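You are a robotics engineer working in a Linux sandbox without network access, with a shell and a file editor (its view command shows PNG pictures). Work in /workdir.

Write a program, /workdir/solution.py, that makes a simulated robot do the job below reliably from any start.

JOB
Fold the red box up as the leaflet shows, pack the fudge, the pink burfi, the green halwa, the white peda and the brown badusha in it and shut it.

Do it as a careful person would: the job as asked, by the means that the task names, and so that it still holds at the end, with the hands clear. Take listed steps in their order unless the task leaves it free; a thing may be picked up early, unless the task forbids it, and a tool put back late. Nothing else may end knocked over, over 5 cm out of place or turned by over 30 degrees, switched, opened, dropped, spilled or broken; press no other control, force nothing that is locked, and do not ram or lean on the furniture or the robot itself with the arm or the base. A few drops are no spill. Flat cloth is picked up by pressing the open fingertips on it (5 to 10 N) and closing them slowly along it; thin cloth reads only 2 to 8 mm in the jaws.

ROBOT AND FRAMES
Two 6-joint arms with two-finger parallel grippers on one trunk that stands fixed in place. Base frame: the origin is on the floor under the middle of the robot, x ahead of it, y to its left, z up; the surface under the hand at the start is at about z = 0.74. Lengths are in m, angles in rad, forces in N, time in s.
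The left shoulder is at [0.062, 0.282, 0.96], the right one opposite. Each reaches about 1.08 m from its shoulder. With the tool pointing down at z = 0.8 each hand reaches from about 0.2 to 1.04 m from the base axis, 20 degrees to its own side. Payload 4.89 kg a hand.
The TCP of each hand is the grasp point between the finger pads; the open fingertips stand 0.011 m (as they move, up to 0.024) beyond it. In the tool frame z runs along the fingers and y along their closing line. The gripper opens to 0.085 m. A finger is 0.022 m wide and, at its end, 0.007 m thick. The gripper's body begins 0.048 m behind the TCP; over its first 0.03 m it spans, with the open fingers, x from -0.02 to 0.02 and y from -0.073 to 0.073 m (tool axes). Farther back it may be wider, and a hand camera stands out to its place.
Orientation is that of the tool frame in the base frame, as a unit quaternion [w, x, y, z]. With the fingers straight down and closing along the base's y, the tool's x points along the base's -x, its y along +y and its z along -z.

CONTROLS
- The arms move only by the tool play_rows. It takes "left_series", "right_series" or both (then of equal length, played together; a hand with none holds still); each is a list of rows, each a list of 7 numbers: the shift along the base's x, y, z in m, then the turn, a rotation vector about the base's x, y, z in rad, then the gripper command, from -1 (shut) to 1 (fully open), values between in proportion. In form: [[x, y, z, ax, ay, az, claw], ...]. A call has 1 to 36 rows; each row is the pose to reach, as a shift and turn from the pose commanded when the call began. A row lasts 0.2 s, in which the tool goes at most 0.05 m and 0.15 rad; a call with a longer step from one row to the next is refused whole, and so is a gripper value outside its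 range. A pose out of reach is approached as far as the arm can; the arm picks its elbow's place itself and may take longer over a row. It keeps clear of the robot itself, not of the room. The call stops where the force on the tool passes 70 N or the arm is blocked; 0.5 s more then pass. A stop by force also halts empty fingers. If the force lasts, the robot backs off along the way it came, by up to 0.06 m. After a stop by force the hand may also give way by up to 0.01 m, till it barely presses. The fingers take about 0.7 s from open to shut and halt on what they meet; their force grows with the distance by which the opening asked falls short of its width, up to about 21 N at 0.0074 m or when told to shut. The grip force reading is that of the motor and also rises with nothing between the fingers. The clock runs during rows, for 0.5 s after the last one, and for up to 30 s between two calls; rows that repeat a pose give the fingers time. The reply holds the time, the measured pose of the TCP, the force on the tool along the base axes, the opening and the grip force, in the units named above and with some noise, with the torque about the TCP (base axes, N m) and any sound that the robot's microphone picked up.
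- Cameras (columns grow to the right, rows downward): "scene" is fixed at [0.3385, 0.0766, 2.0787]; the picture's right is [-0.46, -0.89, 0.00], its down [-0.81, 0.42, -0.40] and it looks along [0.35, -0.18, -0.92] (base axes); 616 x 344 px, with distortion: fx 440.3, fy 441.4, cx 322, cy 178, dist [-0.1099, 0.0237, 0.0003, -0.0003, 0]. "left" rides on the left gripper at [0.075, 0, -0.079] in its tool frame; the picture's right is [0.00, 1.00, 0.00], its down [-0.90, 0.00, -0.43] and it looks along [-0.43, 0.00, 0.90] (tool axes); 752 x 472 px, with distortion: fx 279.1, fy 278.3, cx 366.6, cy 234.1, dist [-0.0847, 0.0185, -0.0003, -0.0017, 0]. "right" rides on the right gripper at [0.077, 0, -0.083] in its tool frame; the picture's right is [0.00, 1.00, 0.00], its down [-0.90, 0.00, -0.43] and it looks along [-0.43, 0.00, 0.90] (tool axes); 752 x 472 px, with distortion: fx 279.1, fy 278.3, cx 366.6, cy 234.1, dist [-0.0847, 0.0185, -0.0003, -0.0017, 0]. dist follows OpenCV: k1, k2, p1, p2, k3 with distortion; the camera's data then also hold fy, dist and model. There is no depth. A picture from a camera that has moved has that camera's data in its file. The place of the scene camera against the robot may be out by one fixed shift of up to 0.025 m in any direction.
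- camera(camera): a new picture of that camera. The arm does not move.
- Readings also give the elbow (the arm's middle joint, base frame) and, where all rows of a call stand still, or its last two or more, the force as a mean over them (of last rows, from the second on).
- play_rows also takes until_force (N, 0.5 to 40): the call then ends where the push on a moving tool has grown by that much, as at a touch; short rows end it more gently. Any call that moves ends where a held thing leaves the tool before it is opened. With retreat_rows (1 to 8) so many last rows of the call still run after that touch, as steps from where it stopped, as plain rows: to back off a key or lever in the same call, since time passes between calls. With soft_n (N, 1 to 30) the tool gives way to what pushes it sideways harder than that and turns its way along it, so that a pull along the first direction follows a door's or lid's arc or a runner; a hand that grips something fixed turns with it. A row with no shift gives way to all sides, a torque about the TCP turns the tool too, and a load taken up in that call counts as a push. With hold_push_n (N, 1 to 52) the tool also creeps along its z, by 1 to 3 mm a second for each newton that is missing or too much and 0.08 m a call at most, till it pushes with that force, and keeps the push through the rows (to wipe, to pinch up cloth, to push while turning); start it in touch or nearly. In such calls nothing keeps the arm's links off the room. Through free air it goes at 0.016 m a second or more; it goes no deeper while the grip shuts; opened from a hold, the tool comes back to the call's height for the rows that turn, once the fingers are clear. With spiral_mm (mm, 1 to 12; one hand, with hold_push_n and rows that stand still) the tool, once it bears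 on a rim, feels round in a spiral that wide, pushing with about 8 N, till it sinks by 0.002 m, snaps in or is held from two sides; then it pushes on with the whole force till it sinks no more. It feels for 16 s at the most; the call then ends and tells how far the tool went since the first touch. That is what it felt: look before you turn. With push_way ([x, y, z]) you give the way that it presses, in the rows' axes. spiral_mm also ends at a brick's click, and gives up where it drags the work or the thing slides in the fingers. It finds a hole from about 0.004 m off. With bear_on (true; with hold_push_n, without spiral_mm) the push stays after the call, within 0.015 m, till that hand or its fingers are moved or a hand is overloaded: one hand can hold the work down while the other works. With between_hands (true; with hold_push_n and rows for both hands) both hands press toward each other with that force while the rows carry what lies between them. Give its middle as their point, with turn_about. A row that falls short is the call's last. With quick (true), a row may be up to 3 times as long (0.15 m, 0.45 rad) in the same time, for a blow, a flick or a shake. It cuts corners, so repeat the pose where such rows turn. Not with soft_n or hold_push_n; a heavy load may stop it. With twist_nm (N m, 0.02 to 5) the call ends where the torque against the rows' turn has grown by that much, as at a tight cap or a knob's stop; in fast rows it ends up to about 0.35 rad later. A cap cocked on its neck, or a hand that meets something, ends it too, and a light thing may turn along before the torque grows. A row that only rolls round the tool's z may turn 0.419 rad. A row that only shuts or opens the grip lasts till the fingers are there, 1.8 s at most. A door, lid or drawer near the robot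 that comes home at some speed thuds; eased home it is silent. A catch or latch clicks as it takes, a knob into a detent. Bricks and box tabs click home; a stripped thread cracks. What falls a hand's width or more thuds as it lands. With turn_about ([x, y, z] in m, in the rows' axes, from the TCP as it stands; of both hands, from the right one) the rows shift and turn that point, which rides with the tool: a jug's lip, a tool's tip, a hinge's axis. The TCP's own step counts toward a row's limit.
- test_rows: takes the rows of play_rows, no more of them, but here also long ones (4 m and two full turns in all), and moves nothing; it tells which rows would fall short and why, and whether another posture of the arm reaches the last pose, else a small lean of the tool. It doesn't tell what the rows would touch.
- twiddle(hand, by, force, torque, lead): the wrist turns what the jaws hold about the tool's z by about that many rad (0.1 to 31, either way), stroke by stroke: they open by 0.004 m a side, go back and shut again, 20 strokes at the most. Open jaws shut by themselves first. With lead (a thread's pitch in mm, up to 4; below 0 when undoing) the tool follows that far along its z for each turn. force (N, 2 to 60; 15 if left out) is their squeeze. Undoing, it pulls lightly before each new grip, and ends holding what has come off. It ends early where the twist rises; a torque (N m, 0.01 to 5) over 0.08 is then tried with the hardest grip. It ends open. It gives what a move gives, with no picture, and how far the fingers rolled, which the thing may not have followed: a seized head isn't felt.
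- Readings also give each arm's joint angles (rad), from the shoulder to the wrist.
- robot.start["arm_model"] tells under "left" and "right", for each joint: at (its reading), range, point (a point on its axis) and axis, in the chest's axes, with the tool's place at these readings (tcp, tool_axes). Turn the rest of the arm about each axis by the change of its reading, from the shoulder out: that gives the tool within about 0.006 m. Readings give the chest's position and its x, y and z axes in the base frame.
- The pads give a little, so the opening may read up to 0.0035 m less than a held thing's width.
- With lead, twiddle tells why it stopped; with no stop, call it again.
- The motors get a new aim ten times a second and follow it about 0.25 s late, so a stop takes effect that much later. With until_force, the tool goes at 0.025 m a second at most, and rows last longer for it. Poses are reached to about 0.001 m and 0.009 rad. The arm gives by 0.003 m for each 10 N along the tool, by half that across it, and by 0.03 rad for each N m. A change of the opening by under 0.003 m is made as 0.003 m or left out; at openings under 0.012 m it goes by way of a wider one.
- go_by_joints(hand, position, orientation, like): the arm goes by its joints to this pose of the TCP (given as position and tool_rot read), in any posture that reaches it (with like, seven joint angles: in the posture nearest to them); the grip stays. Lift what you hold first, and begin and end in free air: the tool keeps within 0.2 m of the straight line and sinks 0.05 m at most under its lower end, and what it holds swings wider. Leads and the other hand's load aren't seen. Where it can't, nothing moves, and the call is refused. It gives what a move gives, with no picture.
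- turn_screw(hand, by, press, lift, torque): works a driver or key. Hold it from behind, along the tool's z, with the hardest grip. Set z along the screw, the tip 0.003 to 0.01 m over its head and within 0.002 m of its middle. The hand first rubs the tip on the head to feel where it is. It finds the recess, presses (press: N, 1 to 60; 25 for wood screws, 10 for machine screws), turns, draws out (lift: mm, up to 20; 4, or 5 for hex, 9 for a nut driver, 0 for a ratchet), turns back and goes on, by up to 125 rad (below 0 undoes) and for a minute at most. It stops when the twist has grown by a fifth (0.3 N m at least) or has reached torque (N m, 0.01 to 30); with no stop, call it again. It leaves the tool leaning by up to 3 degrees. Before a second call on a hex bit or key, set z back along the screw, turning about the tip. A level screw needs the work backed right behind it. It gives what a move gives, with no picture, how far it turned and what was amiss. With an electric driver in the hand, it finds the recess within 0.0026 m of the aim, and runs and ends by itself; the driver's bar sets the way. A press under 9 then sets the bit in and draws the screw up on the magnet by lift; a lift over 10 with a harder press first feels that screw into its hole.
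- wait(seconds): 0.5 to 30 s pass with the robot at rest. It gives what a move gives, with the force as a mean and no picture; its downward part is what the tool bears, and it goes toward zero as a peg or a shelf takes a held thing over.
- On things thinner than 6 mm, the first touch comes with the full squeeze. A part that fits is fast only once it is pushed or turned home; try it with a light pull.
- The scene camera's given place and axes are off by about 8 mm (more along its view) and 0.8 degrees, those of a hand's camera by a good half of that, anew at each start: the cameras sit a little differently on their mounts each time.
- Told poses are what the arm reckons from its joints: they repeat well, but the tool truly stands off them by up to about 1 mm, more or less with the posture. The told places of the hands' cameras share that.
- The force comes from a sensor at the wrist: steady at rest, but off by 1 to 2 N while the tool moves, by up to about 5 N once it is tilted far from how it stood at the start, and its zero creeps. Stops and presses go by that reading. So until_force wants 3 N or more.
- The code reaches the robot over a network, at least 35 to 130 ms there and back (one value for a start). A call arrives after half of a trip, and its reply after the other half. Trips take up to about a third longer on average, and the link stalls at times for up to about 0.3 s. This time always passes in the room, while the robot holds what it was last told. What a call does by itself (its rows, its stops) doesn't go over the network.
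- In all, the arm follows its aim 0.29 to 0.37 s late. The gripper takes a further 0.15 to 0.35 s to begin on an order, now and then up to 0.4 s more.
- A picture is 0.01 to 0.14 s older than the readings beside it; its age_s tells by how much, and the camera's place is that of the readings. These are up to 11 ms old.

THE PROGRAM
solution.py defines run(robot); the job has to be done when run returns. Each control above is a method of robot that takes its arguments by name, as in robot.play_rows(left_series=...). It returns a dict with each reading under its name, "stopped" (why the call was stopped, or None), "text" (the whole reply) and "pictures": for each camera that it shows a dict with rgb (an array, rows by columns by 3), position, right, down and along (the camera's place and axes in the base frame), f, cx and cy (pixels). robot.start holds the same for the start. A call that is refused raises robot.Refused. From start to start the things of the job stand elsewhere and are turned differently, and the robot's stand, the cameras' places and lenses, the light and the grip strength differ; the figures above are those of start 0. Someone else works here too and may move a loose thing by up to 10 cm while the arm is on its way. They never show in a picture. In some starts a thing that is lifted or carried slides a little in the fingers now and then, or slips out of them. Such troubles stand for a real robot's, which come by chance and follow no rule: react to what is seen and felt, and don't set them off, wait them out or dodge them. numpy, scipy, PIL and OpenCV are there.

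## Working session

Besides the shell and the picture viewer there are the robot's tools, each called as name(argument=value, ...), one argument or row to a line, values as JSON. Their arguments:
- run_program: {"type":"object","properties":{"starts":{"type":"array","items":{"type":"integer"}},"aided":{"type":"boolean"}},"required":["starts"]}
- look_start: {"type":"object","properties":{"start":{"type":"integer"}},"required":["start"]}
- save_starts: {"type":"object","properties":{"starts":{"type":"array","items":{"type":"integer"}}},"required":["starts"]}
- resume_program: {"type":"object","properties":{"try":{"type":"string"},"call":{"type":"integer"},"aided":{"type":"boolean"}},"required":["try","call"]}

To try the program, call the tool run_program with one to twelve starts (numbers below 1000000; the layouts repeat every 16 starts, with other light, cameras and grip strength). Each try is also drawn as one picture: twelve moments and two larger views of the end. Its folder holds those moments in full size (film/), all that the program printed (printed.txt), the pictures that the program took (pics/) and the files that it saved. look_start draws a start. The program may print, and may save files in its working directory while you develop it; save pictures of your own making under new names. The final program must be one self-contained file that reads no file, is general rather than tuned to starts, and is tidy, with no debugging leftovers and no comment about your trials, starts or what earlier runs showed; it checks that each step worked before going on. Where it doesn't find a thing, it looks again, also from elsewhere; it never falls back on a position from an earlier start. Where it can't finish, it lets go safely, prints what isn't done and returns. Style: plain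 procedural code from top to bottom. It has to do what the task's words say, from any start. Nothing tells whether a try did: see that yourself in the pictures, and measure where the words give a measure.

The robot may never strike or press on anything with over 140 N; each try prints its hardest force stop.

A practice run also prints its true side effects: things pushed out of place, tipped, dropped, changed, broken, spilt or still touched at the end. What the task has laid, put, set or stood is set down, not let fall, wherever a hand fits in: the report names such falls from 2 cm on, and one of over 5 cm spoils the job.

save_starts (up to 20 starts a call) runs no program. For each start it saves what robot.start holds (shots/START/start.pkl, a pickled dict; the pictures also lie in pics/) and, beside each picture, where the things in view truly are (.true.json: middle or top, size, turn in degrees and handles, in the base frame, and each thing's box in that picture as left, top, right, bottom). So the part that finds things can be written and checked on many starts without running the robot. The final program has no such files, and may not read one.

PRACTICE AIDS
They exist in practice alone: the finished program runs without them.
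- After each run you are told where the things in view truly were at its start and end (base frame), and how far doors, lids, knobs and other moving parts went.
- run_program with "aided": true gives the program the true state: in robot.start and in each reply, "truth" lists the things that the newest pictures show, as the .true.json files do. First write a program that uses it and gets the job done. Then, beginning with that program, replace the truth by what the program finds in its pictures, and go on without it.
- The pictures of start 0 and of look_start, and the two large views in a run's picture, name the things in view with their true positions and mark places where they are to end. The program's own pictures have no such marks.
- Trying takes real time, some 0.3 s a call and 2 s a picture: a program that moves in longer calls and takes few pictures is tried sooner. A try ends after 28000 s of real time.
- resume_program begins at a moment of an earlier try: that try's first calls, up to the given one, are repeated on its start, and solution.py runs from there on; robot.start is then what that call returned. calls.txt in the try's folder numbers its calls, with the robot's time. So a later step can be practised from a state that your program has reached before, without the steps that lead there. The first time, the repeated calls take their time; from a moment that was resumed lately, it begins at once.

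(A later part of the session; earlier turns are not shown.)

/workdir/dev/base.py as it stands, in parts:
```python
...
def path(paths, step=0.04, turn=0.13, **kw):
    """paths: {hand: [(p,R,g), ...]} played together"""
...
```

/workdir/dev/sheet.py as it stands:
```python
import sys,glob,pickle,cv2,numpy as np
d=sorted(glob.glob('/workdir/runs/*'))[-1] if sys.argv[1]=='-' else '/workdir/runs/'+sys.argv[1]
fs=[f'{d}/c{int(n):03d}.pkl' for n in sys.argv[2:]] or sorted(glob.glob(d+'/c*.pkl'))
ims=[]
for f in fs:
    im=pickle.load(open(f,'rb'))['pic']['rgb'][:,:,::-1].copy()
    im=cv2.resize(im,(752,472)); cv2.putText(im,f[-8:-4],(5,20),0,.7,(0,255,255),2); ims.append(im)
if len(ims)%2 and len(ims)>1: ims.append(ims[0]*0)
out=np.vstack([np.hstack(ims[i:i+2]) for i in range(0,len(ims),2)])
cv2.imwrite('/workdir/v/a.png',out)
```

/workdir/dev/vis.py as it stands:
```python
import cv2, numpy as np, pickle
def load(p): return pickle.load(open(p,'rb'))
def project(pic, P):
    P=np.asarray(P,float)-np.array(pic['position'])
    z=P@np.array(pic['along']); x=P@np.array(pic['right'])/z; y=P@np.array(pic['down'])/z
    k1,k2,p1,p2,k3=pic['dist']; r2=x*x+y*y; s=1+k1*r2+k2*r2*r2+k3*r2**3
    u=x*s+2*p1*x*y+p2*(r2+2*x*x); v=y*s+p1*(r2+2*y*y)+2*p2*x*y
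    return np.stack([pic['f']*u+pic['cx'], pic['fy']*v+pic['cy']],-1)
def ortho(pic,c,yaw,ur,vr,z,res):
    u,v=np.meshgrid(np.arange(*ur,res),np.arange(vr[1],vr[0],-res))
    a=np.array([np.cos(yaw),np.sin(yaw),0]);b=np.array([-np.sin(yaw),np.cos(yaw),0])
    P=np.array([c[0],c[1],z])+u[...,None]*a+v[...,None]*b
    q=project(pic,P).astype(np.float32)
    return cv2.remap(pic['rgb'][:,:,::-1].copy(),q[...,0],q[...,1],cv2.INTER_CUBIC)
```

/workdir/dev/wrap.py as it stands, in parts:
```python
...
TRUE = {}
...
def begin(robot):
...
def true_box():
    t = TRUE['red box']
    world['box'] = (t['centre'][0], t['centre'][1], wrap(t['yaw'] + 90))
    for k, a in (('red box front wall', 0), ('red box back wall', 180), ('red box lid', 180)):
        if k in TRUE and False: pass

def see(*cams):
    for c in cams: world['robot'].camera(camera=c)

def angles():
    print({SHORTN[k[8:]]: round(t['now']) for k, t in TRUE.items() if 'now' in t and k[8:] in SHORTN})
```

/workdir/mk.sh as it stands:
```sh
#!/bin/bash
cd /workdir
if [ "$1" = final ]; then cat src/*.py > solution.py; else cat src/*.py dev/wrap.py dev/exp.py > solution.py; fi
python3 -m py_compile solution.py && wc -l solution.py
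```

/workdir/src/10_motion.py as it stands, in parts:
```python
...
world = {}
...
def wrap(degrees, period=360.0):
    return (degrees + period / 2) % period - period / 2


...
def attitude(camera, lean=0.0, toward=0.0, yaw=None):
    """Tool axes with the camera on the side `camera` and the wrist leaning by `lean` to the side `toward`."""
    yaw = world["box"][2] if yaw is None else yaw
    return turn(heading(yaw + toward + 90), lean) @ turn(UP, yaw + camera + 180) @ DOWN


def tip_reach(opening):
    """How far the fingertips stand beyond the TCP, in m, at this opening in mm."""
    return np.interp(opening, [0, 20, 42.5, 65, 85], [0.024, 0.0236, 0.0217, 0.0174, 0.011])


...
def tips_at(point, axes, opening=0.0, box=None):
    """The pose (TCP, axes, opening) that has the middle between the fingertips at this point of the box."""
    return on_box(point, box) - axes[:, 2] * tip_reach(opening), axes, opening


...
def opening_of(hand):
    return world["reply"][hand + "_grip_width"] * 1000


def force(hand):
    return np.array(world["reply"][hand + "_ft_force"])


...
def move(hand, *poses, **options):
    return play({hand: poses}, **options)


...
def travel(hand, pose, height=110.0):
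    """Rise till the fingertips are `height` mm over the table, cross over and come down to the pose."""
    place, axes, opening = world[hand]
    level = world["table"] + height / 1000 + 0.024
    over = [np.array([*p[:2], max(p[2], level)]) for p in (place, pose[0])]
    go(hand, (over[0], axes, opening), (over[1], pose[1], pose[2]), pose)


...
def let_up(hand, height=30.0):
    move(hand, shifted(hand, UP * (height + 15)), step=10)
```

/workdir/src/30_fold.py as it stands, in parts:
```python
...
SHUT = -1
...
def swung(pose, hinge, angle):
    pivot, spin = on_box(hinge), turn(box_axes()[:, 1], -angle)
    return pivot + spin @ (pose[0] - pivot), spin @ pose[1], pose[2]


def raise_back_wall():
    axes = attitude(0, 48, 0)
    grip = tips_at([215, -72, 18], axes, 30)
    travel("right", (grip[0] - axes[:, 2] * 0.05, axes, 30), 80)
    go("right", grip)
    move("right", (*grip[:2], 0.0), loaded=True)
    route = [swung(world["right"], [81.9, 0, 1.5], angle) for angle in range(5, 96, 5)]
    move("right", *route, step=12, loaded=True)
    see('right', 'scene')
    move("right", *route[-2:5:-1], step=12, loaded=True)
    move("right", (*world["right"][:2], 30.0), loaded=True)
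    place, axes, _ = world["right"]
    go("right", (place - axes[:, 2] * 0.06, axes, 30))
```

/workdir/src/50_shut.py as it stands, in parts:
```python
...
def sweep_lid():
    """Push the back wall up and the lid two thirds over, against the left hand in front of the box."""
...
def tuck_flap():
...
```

```bash
cd /workdir && ./lg | grep -v 'CAM [a-z]* $'
```

```text
1 t0 see CAM right FLAP=22 RBE=79 RW=92 LBE=76 LW=91 RS=89 LS=89 
2 t422 bear_down l(164.4 0.6 5.1) F(-0.3 0.7 44.0) box=(0 0 2 y0 t0) 
3 t425  r(354.9 -0.1 39.5) F(0.1 -0.5 -0.3) 
4 t426 over_fold r(350.2 -0.8 2.0) F(0.4 -0.4 0.1) 
5 t427 over_fold r(350.3 -0.4 3.3) F(-0.0 -0.9 0.4) 
6 t430 feel<over_fold r(335.8 0.4 3.9) F(1.6 -0.6 0.4) FLAP=24 STOP 13 (right hand): touch
7 t435 over_fold r(293.0 -0.1 30.4) F(3.7 0.9 0.5) box=(0 -0 2 y0 t0) FLAP=98 
8 t439 over_fold r(322.5 -0.4 69.4) F(0.2 -0.2 0.0) FLAP=52 
10 t441 let_up l(161.7 -2.8 61.7) F(-0.8 -0.4 1.1) box=(-3 -3 2 y0 t0) 
12 t444 travel l(-77.9 -0.5 13.4) F(-1.0 0.0 1.4) w29.9 g0.0 box=(0 0 2 y0 t0) IW=99 WT=80 LFE=90 
13 t446  l(-77.9 -0.1 12.5) F(-1.1 -0.1 1.9) w9.7 g28.2 IW=100 
14 t0 see CAM left FW=90 RFE=90 
15 t450 travel<crimp_ear r(112.1 -56.3 19.7) F(-0.0 -0.5 0.5) w46.0 g0.1 
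16 t455 crimp_ear r(46.0 -74.1 19.7) F(0.1 1.4 0.9) w8.8 g29.0 RBE=172 RS=90 
17 t459 crimp_ear r(100.6 -56.7 75.2) F(0.3 -0.7 -0.2) w46.9 g0.1 RBE=94 
18 t461 travel<crimp_ear r(112.0 56.2 19.9) F(-0.0 -0.5 0.8) w46.9 g0.0 
19 t466 crimp_ear r(46.4 73.9 20.0) F(1.1 -2.6 0.0) w8.8 g29.0 LBE=172 
20 t470 crimp_ear r(100.6 56.1 74.4) F(0.2 -0.4 -0.5) w47.3 g0.1 LBE=93 
21 t472  l(-78.4 -0.2 13.8) F(-0.5 0.0 1.7) w30.4 g0.0 box=(-1 0 2 y0 t0) WT=79 
22 t474 let_up l(-78.4 -0.3 88.8) F(-0.9 0.5 0.4) w30.4 g0.2 
24 t476  l(-199.9 -49.9 150.0) F(-0.2 0.8 1.8) w30.4 g0.1 box=(0 0 2 y0 t0) 
25 t478 travel<raise_back_wall r(252.5 -72.1 51.0) F(1.1 -1.4 -1.7) w30.4 g0.1 
26 t479 raise_back_wall r(215.1 -72.5 17.1) F(1.7 -1.2 -2.2) w30.4 g0.1 
27 t481 raise_back_wall r(214.2 -72.6 16.3) F(1.9 -1.4 -2.3) w2.9 g23.6 box=(-0 -1 2 y0 t0) RW=90 
28 t489 raise_back_wall r(65.8 -72.2 133.4) F(-0.0 -0.3 2.3) w2.9 g23.4 box=(-44 5 17 y-2 t11) RW=88 LID=67 BW=12 
29 t490 raise_back_wall r(60.0 -72.4 132.4) F(0.1 -0.2 2.4) w2.9 g24.0 box=(-45 5 17 y-3 t11) LID=70 BW=11 right hand out of reach, approached as far as the arm can: row 2 (row 2: the arm would meet the other arm; short by 0.007 m and 0.052 rad)
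32 t496 raise_back_wall r(186.7 -72.4 91.8) F(0.7 -0.4 -0.9) w2.9 g23.7 box=(-2 6 16 y-3 t7) RW=84 LID=27 BW=0 
33 t498 raise_back_wall r(187.0 -72.5 93.0) F(0.3 -0.5 -0.6) w29.9 g0.0 box=(-1 7 2 y-2 t0) LID=24 FLAP=51 RBE=93 BW=-2 
34 t499 raise_back_wall r(201.0 -72.6 151.7) F(0.7 -0.6 -1.0) w29.9 g0.0 
35 t500 raise_back_wall r(194.8 -71.8 149.2) F(1.0 -0.6 -0.7) w29.9 g0.1 
38 t503 travel<sweep_lid l(-90.0 -0.3 24.8) F(-2.9 -1.2 3.1) box=(0 0 2 y0 t0) 
39 t505 travel<sweep_lid r(324.4 0.5 39.7) F(0.3 -0.2 0.5) 
40 t513 sweep_lid r(76.9 0.2 186.8) F(0.7 -0.1 0.0) box=(-2 1 2 y1 t0) 
41 t518 sweep_lid r(13.0 0.1 94.3) F(1.3 -1.3 -1.6) BW=-1 
44 t522 tuck_flap l(-42.9 -0.3 150.0) F(-0.3 -0.0 0.0) w48.8 g0.2 
47 t524 tuck_flap l(-47.0 0.1 111.1) F(-0.2 0.2 1.3) w48.8 g0.0 
50 t526 tuck_flap r(114.0 0.6 34.0) F(0.8 -0.8 -1.2) LID=30 
51 t528 tuck_flap r(94.5 0.3 33.9) F(1.3 -0.8 -0.9) 
54 t530 tuck_flap l(-46.9 -0.0 106.3) F(-0.3 0.4 1.1) w45.5 g0.0 
56 t532 tuck_flap l(-46.5 0.2 102.5) F(0.0 -0.7 1.3) w42.9 g0.0 
58 t534 tuck_flap l(-46.3 0.1 98.4) F(-0.8 -0.1 1.7) w39.6 g0.0 
60 t535 tuck_flap l(-44.8 -0.2 95.8) F(-0.8 -0.2 2.0) w39.6 g0.0 
62 t536 tuck_flap l(-43.8 -0.0 93.6) F(-0.9 -0.4 2.1) w35.6 g0.0 
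64 t538 tuck_flap l(-46.5 -0.2 83.9) F(-1.5 -0.7 2.3) w35.6 g0.1 
66 t540 tuck_flap l(-48.2 0.2 74.3) F(-1.5 -0.5 2.2) w35.6 g0.0 
68 t542 tuck_flap l(-53.0 0.3 83.8) F(-0.7 -0.0 0.6) w39.6 g0.0 
71 t547 feel<tuck_flap l(-52.6 0.2 51.4) F(-0.3 -0.2 1.2) w39.6 g0.0 box=(-6 1 2 y1 t0) LID=29 
74 t550 let_up<tuck_flap l(-52.9 -0.3 136.4) F(-0.4 -0.2 0.4) w39.6 g0.1 
77 t552 tuck_flap r(124.4 0.1 133.7) F(0.9 -0.8 -1.3) 
79 t0 see<tuck_flap CAM scene FLAP=52 
```

```bash
cd /workdir
python3 - <<'E'
s=open('src/30_fold.py').read()
s=s.replace('''    route = [swung(world["right"], [81.9, 0, 1.5], angle) for angle in range(5, 96, 5)]
''','''    route = [(swung(world["right"], [81.9, 0, 1.5], angle)[0], attitude(0, 48 - min(angle, 0.8 * angle + 4, 70), 0), 0.0)
             for angle in range(5, 96, 5)]
''').replace("route[-2:5:-1]","route[-2:6:-1]")
open('src/30_fold.py','w').write(s)
E
cat > dev/exp.py <<'E'

def run(robot):
    begin(robot); see('left'); true_box()
    world['left'] = (*world['left'][:2], 0.0)
    raise_back_wall()
    see('right', 'scene')
    move('left', (*world['left'][:2], 30.0), loaded=True)
    travel('right', tips_at([325, 0, 150], attitude(0)), 150)
    let_up('left', 60); see('left', 'right'); true_box()
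    sweep_lid()
    see('right', 'scene')
    tuck_flap()
    robot.wait(seconds=10)
    see('scene')
    angles()
E
./mk.sh
```

```text
527 solution.py
```

resume_program(
  try="038_start3",
  call=231,
  aided=true,
)

```text
start 3: the program ran to its end; ended at 564 s after 63 calls; force stops 0; side effects: none; picture: runs/039_start3/film.png
truly, at the start (base frame, m): red box middle [0.792, -0.128, 0.741], turned -160.0 degrees; fudge middle [0.74, 0.254, 0.755], turned -111.0 degrees; red box inside top [0.793, -0.13, 0.743], turned -160.0 degrees; pink burfi middle [0.794, 0.237, 0.754], turned -118.0 degrees; green halwa middle [0.843, 0.208, 0.754], turned -112.0 degrees; white peda middle [0.896, 0.191, 0.753], turned -114.0 degrees; brown badusha middle [0.945, 0.163, 0.754], turned -114.0 degrees; red box right side middle [0.696, -0.163, 0.741], turned to -0.0 degrees (shut 90.0, open 0.0); red box right front ear middle [0.659, -0.062, 0.741], turned to -0.0 degrees (shut 90.0, open 0.0); red box right back ear middle [0.733, -0.263, 0.741], turned to 0.0 degrees (shut 90.0, open 0.0); red box front wall middle [0.755, -0.027, 0.741], turned to -0.0 degrees (shut 90.0, open 0.0); red box wall top middle [0.745, 0.0, 0.741], turned to -0.0 degrees (shut 90.0, open 0.0)
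truly, at the end (base frame, m): red box middle [0.761, -0.052, 0.742], turned -175.0 degrees; fudge middle [0.74, 0.254, 0.755], turned -111.0 degrees; pink burfi middle [0.794, 0.237, 0.754], turned -118.0 degrees; green halwa middle [0.843, 0.208, 0.754], turned -112.0 degrees; white peda middle [0.896, 0.191, 0.753], turned -114.0 degrees; brown badusha middle [0.945, 0.163, 0.754], turned -114.0 degrees; red box wall top middle [0.754, 0.026, 0.793], turned to 77.5 degrees (shut 90.0, open 0.0); red box lid middle [0.761, -0.059, 0.791], turned to 93.6 degrees (shut 90.0, open 0.0); red box lid flap middle [0.754, 0.018, 0.768], turned to 86.2 degrees (shut 90.0, open 0.0); red box inner wall middle [0.754, 0.023, 0.769], turned to 101.5 degrees (shut 90.0, open 0.0); red box front wall middle [0.753, 0.03, 0.767], turned to 89.6 degrees (shut 90.0, open 0.0); red box back wall middle [0.768, -0.134, 0.767], turned to 87.6 degrees (shut 90.0, open 0.0); red box right front ear middle [0.707, 0.022, 0.767], turned to 89.6 degrees (shut 90.0, open 0.0); red box right back ear middle [0.72, -0.134, 0.767], turned to 89.5 degrees (shut 90.0, open 0.0); red box right lid wing middle [0.689, -0.062, 0.771], turned to 89.3 degrees (shut 90.0, open 0.0); red box right side middle [0.684, -0.058, 0.767], turned to 89.7 degrees (shut 90.0, open 0.0)
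truly, parts that move: red box right side turns from 90 (shut) to 0 (open) degrees: -0 at the start, -0 to 89.8 on the way, 89.7 at the end; red box right front ear turns from 90 (shut) to 0 (open) degrees: -0 at the start, -0 to 89.9 on the way, 89.6 at the end; red box right back ear turns from 90 (shut) to 0 (open) degrees: 0 at the start, 0 to 172 on the way, 89.5 at the end; red box front wall turns from 90 (shut) to 0 (open) degrees: -0 at the start, -0 to 90.5 on the way, 89.6 at the end; red box wall top turns from 90 (shut) to 0 (open) degrees: -0 at the start, -0 to 80.5 on the way, 77.5 at the end; red box back wall turns from 90 (shut) to 0 (open) degrees: -0.1 at the start, -0.1 to 90.6 on the way, 87.6 at the end; red box lid turns from 90 (shut) to 0 (open) degrees: 0.1 at the start, -3 to 93.6 on the way, 93.6 at the end; red box lid flap turns from 90 (shut) to 0 (open) degrees: 22.5 at the start, 22.5 to 100.3 on the way, 86.2 at the end
{'IW': 102, 'WT': 78, 'LBE': 93, 'RS': 90, 'BW': 88, 'LS': 89, 'RBE': 90, 'LW': 90, 'LID': 94, 'FW': 90, 'RFE': 90, 'RW': 89, 'FLAP': 86, 'LFE': 90}
```

```bash
cd /workdir && ./lg | grep -v 'CAM [a-z]* $'
```

```text
1 t0 see CAM left IW=100 FW=90 WT=80 RFE=90 LBE=93 RS=90 LS=89 RBE=94 
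2 t473 travel<raise_back_wall r(251.6 -71.6 51.7) F(1.6 -1.1 -1.5) w30.4 g0.0 box=(0 0 2 y0 t0) RW=92 FLAP=52 
3 t474 raise_back_wall r(214.1 -71.9 18.3) F(1.8 -1.4 -2.0) w30.4 g0.0 box=(-1 0 2 y0 t0) 
4 t476 raise_back_wall r(213.3 -72.1 17.4) F(1.9 -1.6 -1.9) w2.9 g24.0 box=(0 0 2 y0 t0) RW=90 
5 t483 raise_back_wall r(65.6 -71.9 133.8) F(4.0 -3.3 7.3) w2.9 g24.1 box=(-2 0 1 y0 t0) IW=101 LID=-3 right hand out of reach, approached as far as the arm can: row 36 (row 36: the arm would meet the other arm; short by 0.006 m and 0.0 rad)
6 t484 raise_back_wall r(65.4 -71.6 133.8) F(3.5 -2.2 6.6) w2.9 g23.6 box=(-2 0 2 y0 t0) right hand out of reach, approached as far as the arm can: row 1 (row 1: the arm would meet the other arm; short by 0.007 m and 0.0 rad)
9 t490 raise_back_wall r(186.2 -71.7 102.8) F(-8.8 0.6 -5.2) w3.3 g24.0 box=(5 -1 9 y0 t3) LID=8 
10 t492 raise_back_wall r(184.6 -71.8 102.7) F(1.0 -1.0 -0.2) w29.9 g0.1 box=(0 0 2 y0 t0) WT=79 RW=89 LID=4 
11 t494 raise_back_wall r(202.1 -72.2 163.1) F(0.8 -0.8 -0.9) w29.9 g0.0 
12 t494 raise_back_wall r(184.3 -71.7 159.2) F(1.5 -0.4 -0.4) w29.9 g0.0 
13 t0 see CAM right LFE=90 
15 t496  l(-78.4 -0.3 13.8) F(-0.6 0.2 1.5) w30.4 g0.1 box=(-1 0 1 y0 t0) IW=102 WT=78 
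16 t498 travel r(325.7 0.3 150.4) F(0.1 -0.7 -0.1) box=(7 -6 1 y4 t0) FLAP=48 LID=3 
17 t501 let_up l(-78.3 -0.3 88.7) F(-0.3 0.5 1.0) w30.4 g0.0 
20 t504 travel<sweep_lid l(-89.8 0.5 25.6) F(-2.6 -0.6 3.3) box=(0 0 1 y0 t0) 
21 t506 travel<sweep_lid r(325.5 0.0 40.3) F(0.4 -0.3 0.7) 
22 t513 sweep_lid r(78.4 0.6 187.9) F(1.3 -0.3 0.0) box=(-2 0 2 y1 t0) FLAP=49 LID=12 LW=91 
23 t518 sweep_lid r(14.3 0.0 95.8) F(1.1 -1.4 0.1) box=(-2 1 1 y1 t0) LID=58 BW=91 
26 t522 tuck_flap l(-42.9 0.5 150.6) F(-0.6 0.4 0.1) w48.8 g0.1 box=(-7 0 1 y1 t0) LID=56 RBE=93 
29 t524 tuck_flap l(-47.4 0.3 111.1) F(-0.1 0.1 1.5) w48.8 g0.2 box=(2 1 2 y1 t0) LID=65 FLAP=51 
30 t0 see<tuck_flap CAM left box=(2 1 1 y1 t0) 
32 t527 tuck_flap r(115.2 0.3 34.2) F(1.0 -0.5 -0.8) box=(3 1 1 y1 t0) BW=90 
33 t529 tuck_flap r(95.1 0.0 33.8) F(2.2 -0.8 -1.0) box=(3 1 2 y1 t0) FLAP=52 
34 t0 see<tuck_flap CAM right box=(3 1 1 y1 t0) 
36 t530 tuck_flap l(-47.7 0.3 107.1) F(-1.1 -0.2 2.5) w46.0 g0.7 box=(2 1 1 y1 t0) FLAP=64 LID=66 
38 t532 tuck_flap l(-47.5 0.3 103.2) F(-2.4 0.1 2.4) w43.6 g1.0 FLAP=72 BW=89 LID=68 
40 t534 tuck_flap l(-47.3 -0.1 98.9) F(-3.5 -0.2 2.6) w40.7 g1.7 box=(1 1 1 y1 t0) FLAP=82 BW=88 LID=71 
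42 t536 tuck_flap l(-46.2 0.6 97.0) F(-4.0 -0.4 3.1) w38.5 g1.8 FLAP=89 BW=86 RBE=92 LID=74 
44 t538 tuck_flap l(-45.4 0.6 93.4) F(-4.6 -0.4 3.4) w36.3 g1.5 FLAP=98 RBE=90 LID=75 
46 t539 tuck_flap l(-47.9 0.1 84.6) F(-4.5 -0.7 3.1) w36.1 g1.2 box=(1 1 2 y1 t0) FLAP=100 RBE=89 LID=78 
47 t0 see<tuck_flap CAM scene box=(1 1 1 y1 t0) 
48 t541 tuck_flap l(-49.8 0.0 75.2) F(-5.2 -0.8 3.2) w36.1 g1.4 LID=82 
50 t543 tuck_flap l(-53.0 0.5 84.3) F(-0.3 -0.2 0.4) w40.0 g0.2 box=(0 1 2 y1 t0) FLAP=92 
53 t549 feel<tuck_flap l(-52.2 -0.1 57.3) F(0.9 0.1 3.1) w40.0 g0.1 box=(-1 1 2 y1 t0) BW=88 FLAP=86 RBE=90 LID=94 STOP 22 (left hand): touch
56 t552 let_up<tuck_flap l(-53.3 0.2 141.4) F(-0.4 0.2 0.3) w40.0 g0.0 
57 t0 see<tuck_flap CAM left LW=90 
59 t553 tuck_flap r(125.3 0.2 134.0) F(0.8 -0.9 -1.5) 
```

```bash
cd /workdir
python3 dev/sheet.py 039_start3 24 47 57 63
```

```text
Traceback (most recent call last):
  File "/workdir/dev/sheet.py", line 6, in <module>
    im=pickle.load(open(f,'rb'))['pic']['rgb'][:,:,::-1].copy()
                   ~~~~^^^^^^^^
FileNotFoundError: [Errno 2] No such file or directory: '/workdir/runs/039_start3/c063.pkl'
```

View /workdir/v/a.png

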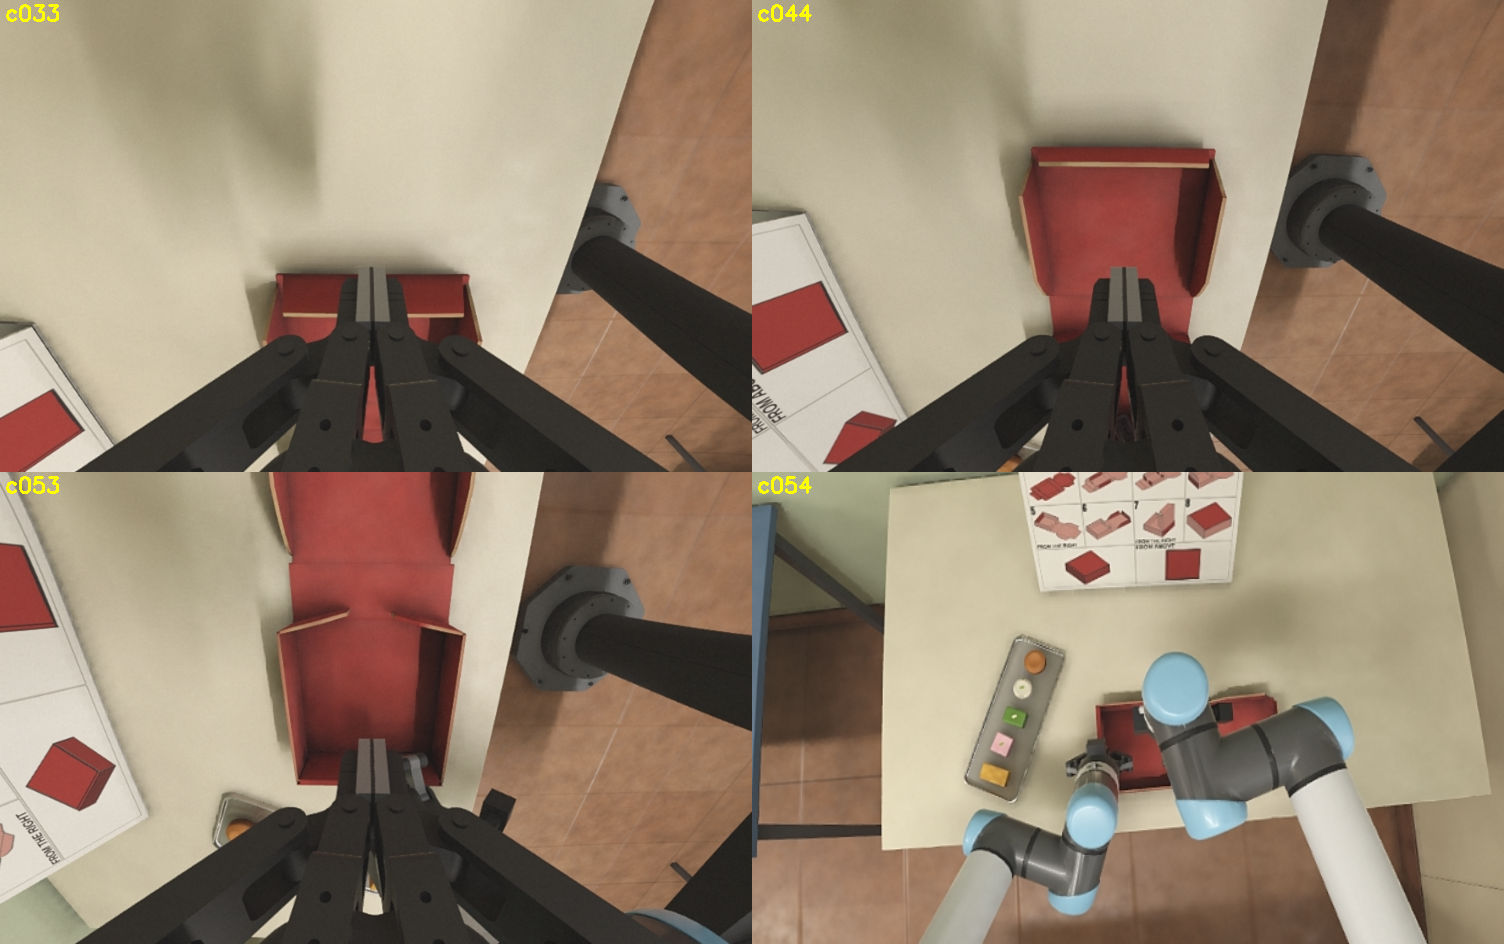

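```bash
cd /workdir && python3 dev/sheet.py 039_start3 57 60 && python3 - <<'E'
import pickle,numpy as np
s=pickle.load(open('/workdir/shots/3/start.pkl','rb'))
m=s['arm_model']
for h in ('left','right'):
    print(h, {k:(v if k!='joints' else None) for k,v in m[h].items()})
    for j in m[h].get('joints',[]): print(j)
E
```

```text
left {'at': [-0.06301, -0.05847, 0.0, 1.88914, 1.83068, 1.56992, -0.06528], 'range': [[-2.96706, 2.96706], [-1.65806, 1.95477], [0.0, 0.0], [0.03491, 2.86234], [-1.15192, 4.76475], [-2.96706, 2.96706], [-3.05433, 3.05433]], 'point': [[0.06, 0.42, 0.0], [0.0687, 0.2823, 0.0], [0.0687, 0.2823, 0.0], [0.0357, 0.4114, 0.4243], [0.4138, 0.4353, 0.3235], [0.4218, 0.3086, 0.3235], [0.5216, 0.3148, 0.2235]], 'axis': [[0.0, 0.0, -1.0], [-0.063, 0.998, 0.0], [0.0, 0.0, 0.0], [-0.063, 0.998, 0.0], [0.063, -0.998, 0.0], [0.998, 0.063, -0.0002], [0.0001, 0.0009, 1.0]], 'slides': [False, False, False, False, False, False, False], 'tcp': [0.5215, 0.3147, 0.0814], 'tool_axes': [[-1.0, 0.0021, 0.0001], [0.0021, 1.0, -0.0009], [-0.0001, -0.0009, -1.0]]}
right {'at': [0.18431, 0.02496, 0.0, 1.70938, 1.73468, 1.57097, 0.18326], 'range': [[-2.96706, 2.96706], [-1.65806, 1.95477], [0.0, 0.0], [0.03491, 2.86234], [-1.15192, 4.76475], [-2.96706, 2.96706], [-3.05433, 3.05433]], 'point': [[0.06, -0.42, 0.0], [0.0347, -0.2843, 0.0], [0.0347, -0.2843, 0.0], [0.0691, -0.4112, 0.4249], [0.4494, -0.3403, 0.361], [0.4261, -0.2154, 0.361], [0.5244, -0.1971, 0.261]], 'axis': [[0.0, 0.0, 1.0], [-0.1833, 0.9831, 0.0], [0.0, 0.0, 0.0], [-0.1833, 0.9831, 0.0], [0.1833, -0.9831, 0.0], [-0.9831, -0.1833, -0.0002], [0.0003, -0.0001, -1.0]], 'slides': [False, False, False, False, False, False, False], 'tcp': [0.5244, -0.1971, 0.119], 'tool_axes': [[-1.0, -0.0011, -0.0003], [-0.0011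, 1.0, -0.0001], [0.0003, -0.0001, -1.0]]}
```

View /workdir/v/a.png

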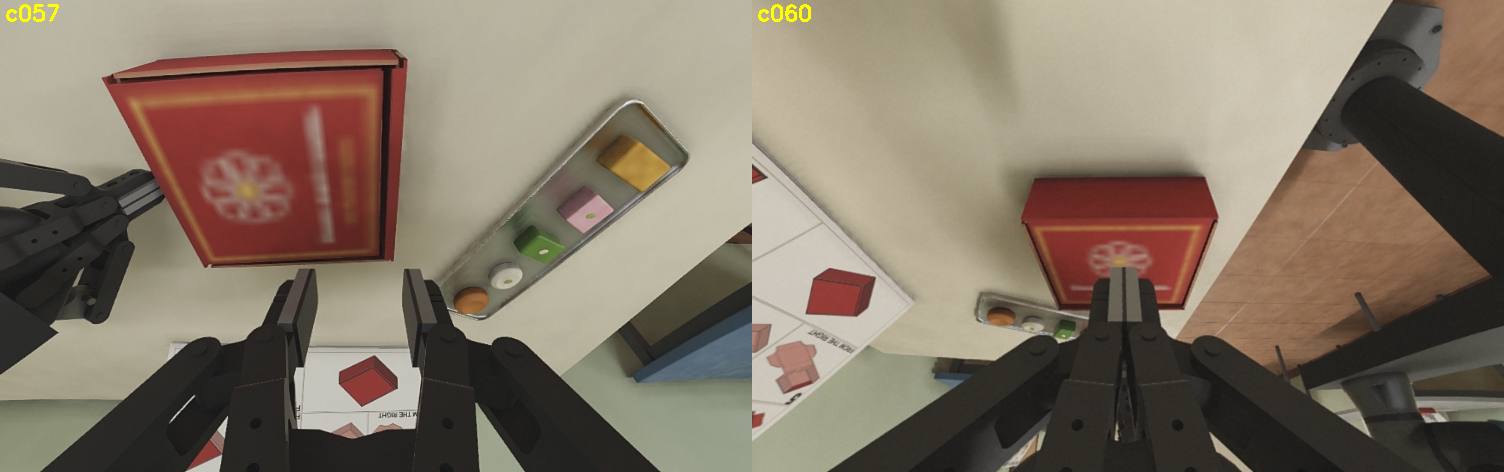

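```bash
cd /workdir && python3 - <<'E'
import json
S={}
for k in range(16):
    for t in json.load(open(f'shots/{k}/pics/000_scene.true.json')):
        if 'red' not in t['name']: S.setdefault(t['name'],set()).add(tuple(t['size']))
print(S)
E
cat > dev/exp.py <<'E'

def run(robot):
    begin(robot); see('scene', 'left'); true_box()
    for name, width, most in (('fudge', 56, 1), ('pink burfi', 36, 2), ('green halwa', 46, 3), ('white peda', 39, 4), ('brown badusha', 46, 7)):
        t = TRUE[name]
        az = wrap(t['yaw'] + 90 - 180, 180) + 180
        lean = 0 if t['centre'][0] < 0.87 else 15
        axes = attitude(az, lean, az, 0)
        def at(z, o): return np.array([*t['centre'][:2], 0.744 + z / 1000]) - axes[:, 2] * tip_reach(o), axes, o
        travel('left', at(6, width + 10), 80)
        for d in np.arange(-1, most + .1, 1.0):
            move('left', at(6, width - d), at(6, width - d), loaded=True)
            print(name, d, round(opening_of('left'), 1), world['reply']['left_finger_force'])
            if d == most:
                move('left', at(26, width - d), step=8, loaded=True); see('left')
                print('  lifted', TRUE[name]['centre'], round(opening_of('left'), 1), world['reply']['left_finger_force'], force('left'))
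                move('left', at(6, width - d), step=8, loaded=True)
            move('left', at(6, width + 6), loaded=True)
    travel('left', at(80, width + 6), 80)
E
./mk.sh
```

```text
531 solution.pyTraceback (most recent call last):
  File "<stdin>", line 5, in <module>
TypeError: string indices must be integers, not 'str'
```

resume_program(
  try="039_start3",
  call=248,
  aided=true,
)

```text
start 3: the program ran to its end; ended at 611 s after 77 calls; force stops 0; side effects: none; picture: runs/040_start3/film.png
truly, at the start (base frame, m): red box middle [0.792, -0.128, 0.741], turned -160.0 degrees; fudge middle [0.74, 0.254, 0.755], turned -111.0 degrees; red box inside top [0.793, -0.13, 0.743], turned -160.0 degrees; pink burfi middle [0.794, 0.237, 0.754], turned -118.0 degrees; green halwa middle [0.843, 0.208, 0.754], turned -112.0 degrees; white peda middle [0.896, 0.191, 0.753], turned -114.0 degrees; brown badusha middle [0.945, 0.163, 0.754], turned -114.0 degrees; red box right side middle [0.696, -0.163, 0.741], turned to -0.0 degrees (shut 90.0, open 0.0); red box right front ear middle [0.659, -0.062, 0.741], turned to -0.0 degrees (shut 90.0, open 0.0); red box right back ear middle [0.733, -0.263, 0.741], turned to 0.0 degrees (shut 90.0, open 0.0); red box front wall middle [0.755, -0.027, 0.741], turned to -0.0 degrees (shut 90.0, open 0.0); red box wall top middle [0.745, 0.0, 0.741], turned to -0.0 degrees (shut 90.0, open 0.0)
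truly, at the end (base frame, m): red box middle [0.76, -0.053, 0.741], turned -176.0 degrees; fudge middle [0.74, 0.255, 0.755], turned -110.0 degrees; red box inside top [0.76, -0.055, 0.743], turned -176.0 degrees; pink burfi middle [0.794, 0.237, 0.754], turned -118.0 degrees; green halwa middle [0.843, 0.209, 0.754], turned -112.0 degrees; white peda middle [0.897, 0.192, 0.753], turned -114.0 degrees; brown badusha middle [0.947, 0.164, 0.754], turned -114.0 degrees; red box lid flap middle [0.778, -0.31, 0.871], turned to 48.0 degrees (shut 90.0, open 0.0); steel sweet tray middle [0.845, 0.211, 0.745], turned -114.0 degrees; red box lid middle [0.774, -0.243, 0.809], turned to 3.1 degrees (shut 90.0, open 0.0); red box right lid wing middle [0.701, -0.24, 0.827], turned to 89.4 degrees (shut 90.0, open 0.0); red box left lid wing middle [0.845, -0.23, 0.827], turned to 90.6 degrees (shut 90.0, open 0.0); red box wall top middle [0.755, 0.025, 0.793], turned to 77.5 degrees (shut 90.0, open 0.0); red box front wall middle [0.754, 0.028, 0.767], turned to 89.6 degrees (shut 90.0, open 0.0); red box inner wall middle [0.755, 0.021, 0.769], turned to 101.5 degrees (shut 90.0, open 0.0); red box left side middle [0.837, -0.048, 0.767], turned to 89.2 degrees (shut 90.0, open 0.0)
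truly, parts that move: red box right side turns from 90 (shut) to 0 (open) degrees: -0 at the start, -0 to 89.8 on the way, 89.8 at the end; red box right front ear turns from 90 (shut) to 0 (open) degrees: -0 at the start, -0 to 89.9 on the way, 89.6 at the end; red box right back ear turns from 90 (shut) to 0 (open) degrees: 0 at the start, 0 to 0 on the way, 0 at the end; red box front wall turns from 90 (shut) to 0 (open) degrees: -0 at the start, -0 to 90.5 on the way, 89.6 at the end; red box wall top turns from 90 (shut) to 0 (open) degrees: -0 at the start, -0 to 80.1 on the way, 77.5 at the end; red box inner wall turns from 90 (shut) to 0 (open) degrees: 100.3 at the start, 100.3 to 101.5 on the way, 101.5 at the end; red box left front ear turns from 90 (shut) to 0 (open) degrees: 89.6 at the start, 89.6 to 90 on the way, 89.6 at the end; red box left back ear turns from 90 (shut) to 0 (open) degrees: 92.9 at the start, 92.8 to 92.9 on the way, 92.8 at the end
fudge -1.0 57.2 0.0
fudge 0.0 56.3 0.1
fudge 1.0 55.7 0.6
  lifted [0.74, 0.255, 0.776] 55.7 0.5 [-0.4  0.3 -0.4]
pink burfi -1.0 37.6 0.0
pink burfi 0.0 36.3 0.1
pink burfi 1.0 36.1 1.2
pink burfi 2.0 36.1 4.8
  lifted [0.795, 0.237, 0.774] 36.1 5.0 [-0.1  0.2 -0.6]
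green halwa -1.0 47.5 0.1
green halwa 0.0 46.4 0.0
green halwa 1.0 46.0 0.9
green halwa 2.0 46.0 4.6
green halwa 3.0 46.0 5.4
  lifted [0.843, 0.209, 0.776] 46.0 5.2 [-0.1  0.  -0.4]
white peda -1.0 40.5 0.1
white peda 0.0 39.6 0.1
white peda 1.0 38.7 0.5
white peda 2.0 38.7 4.5
white peda 3.0 38.7 5.5
white peda 4.0 38.7 8.1
  lifted [0.896, 0.192, 0.774] 38.7 8.2 [-0.3  0.6  0.8]
brown badusha -1.0 47.3 0.0
brown badusha 0.0 46.0 0.1
brown badusha 1.0 46.0 1.7
brown badusha 2.0 46.0 3.3
brown badusha 3.0 46.0 5.5
brown badusha 4.0 46.0 7.6
brown badusha 5.0 46.0 10.9
brown badusha 6.0 45.5 13.6
brown badusha 7.0 46.0 17.4
  lifted [0.946, 0.164, 0.775] 46.0 17.5 [0.1 0.1 0.8]
```

```bash
cd /workdir
cat > v/col.py <<'E'
import sys,json; sys.path.insert(0,'/workdir/dev')
from vis import *
np.set_printoptions(suppress=True,precision=2,linewidth=200)
print(list(json.load(open('/workdir/shots/0/pics/000_scene.true.json')).keys()))
rows={}
sizes={}
for k in range(16):
    s=load(f'/workdir/shots/{k}/start.pkl')
    T={}
    for cam in ('scene','left','right'):
        d=json.load(open(f'/workdir/shots/{k}/pics/000_{cam}.true.json'))
        d=[v for v in d.values() if isinstance(v,list)][0]
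        T[cam]={t['name']:t for t in d}
    for cam in ('scene','left','right'):
        pic=s['pictures'][cam]; im=pic['rgb'].astype(float)
        g=np.array([[x,y,.74] for x in np.arange(.66,.95,.01) for y in np.arange(-.4,.35,.01)])
        q=project(pic,g).round().astype(int); ok=(q[:,0]>=0)&(q[:,0]<im.shape[1])&(q[:,1]>=0)&(q[:,1]<im.shape[0])
        c=im[q[ok,1],q[ok,0]]; c=c[(c[:,0]<1.4*c[:,1])&(c[:,1]>70)]
        if len(c)<50: continue
        tab=np.median(c,0); rows.setdefault('table',[]).append(tab)
        red=im[(im[...,0]/tab[0]>2*im[...,1]/tab[1])&(im[...,0]>50)]
        if len(red)>2000: rows.setdefault('red',[]).append(np.median(red,0)/tab)
        for n,t in T[cam].items():
            if 'red' in n or 'tray' in n or 'leaf' in n:
                if 'tray' in n: sizes.setdefault(n,set()).add(tuple(t['size']))
                continue
            sizes.setdefault(n,set()).add(tuple(t['size']))
            l,tp,r,b=t['box']; 
            if l<2 or tp<2: continue
            p=im[(3*tp+b)//4:(tp+3*b)//4+1,(3*l+r)//4:(l+3*r)//4+1].reshape(-1,3)
            if len(p) and np.median(p,0).max()>60: rows.setdefault(n,[]).append(np.median(p,0)/tab)
for n,r in rows.items():
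    r=np.array(r); L=np.log(r); f=np.c_[r[:,1],L[:,0]-L[:,1],L[:,2]-L[:,1]]
    print(n,len(r),'G, ln R/G, ln B/G: 5%',np.percentile(f,5,0),'50%',np.median(f,0),'95%',np.percentile(f,95,0))
print(sizes)
print({k:load(f'/workdir/shots/{k}/start.pkl')['chest position'] for k in (0,1,5,9)})
E
python3 v/col.py; ls runs/01[5-8]_start3/*.pkl | head -20
```

```text
['time_s', 'things']
runs/015_start3/p01.pkl
runs/015_start3/p02.pkl
runs/016_start3/f0.pkl
runs/016_start3/f1.pkl
runs/016_start3/f2.pkl
runs/016_start3/f3.pkl
runs/016_start3/p05.pkl
runs/017_start3/c008.pkl
runs/017_start3/c040.pkl
runs/017_start3/c041.pkl
runs/018_start3/c032.pkl
runs/018_start3/c059.pklTraceback (most recent call last):
  File "/workdir/v/col.py", line 28, in <module>
    l,tp,r,b=t['box'];
             ~^^^^^^^
KeyError: 'box'
```

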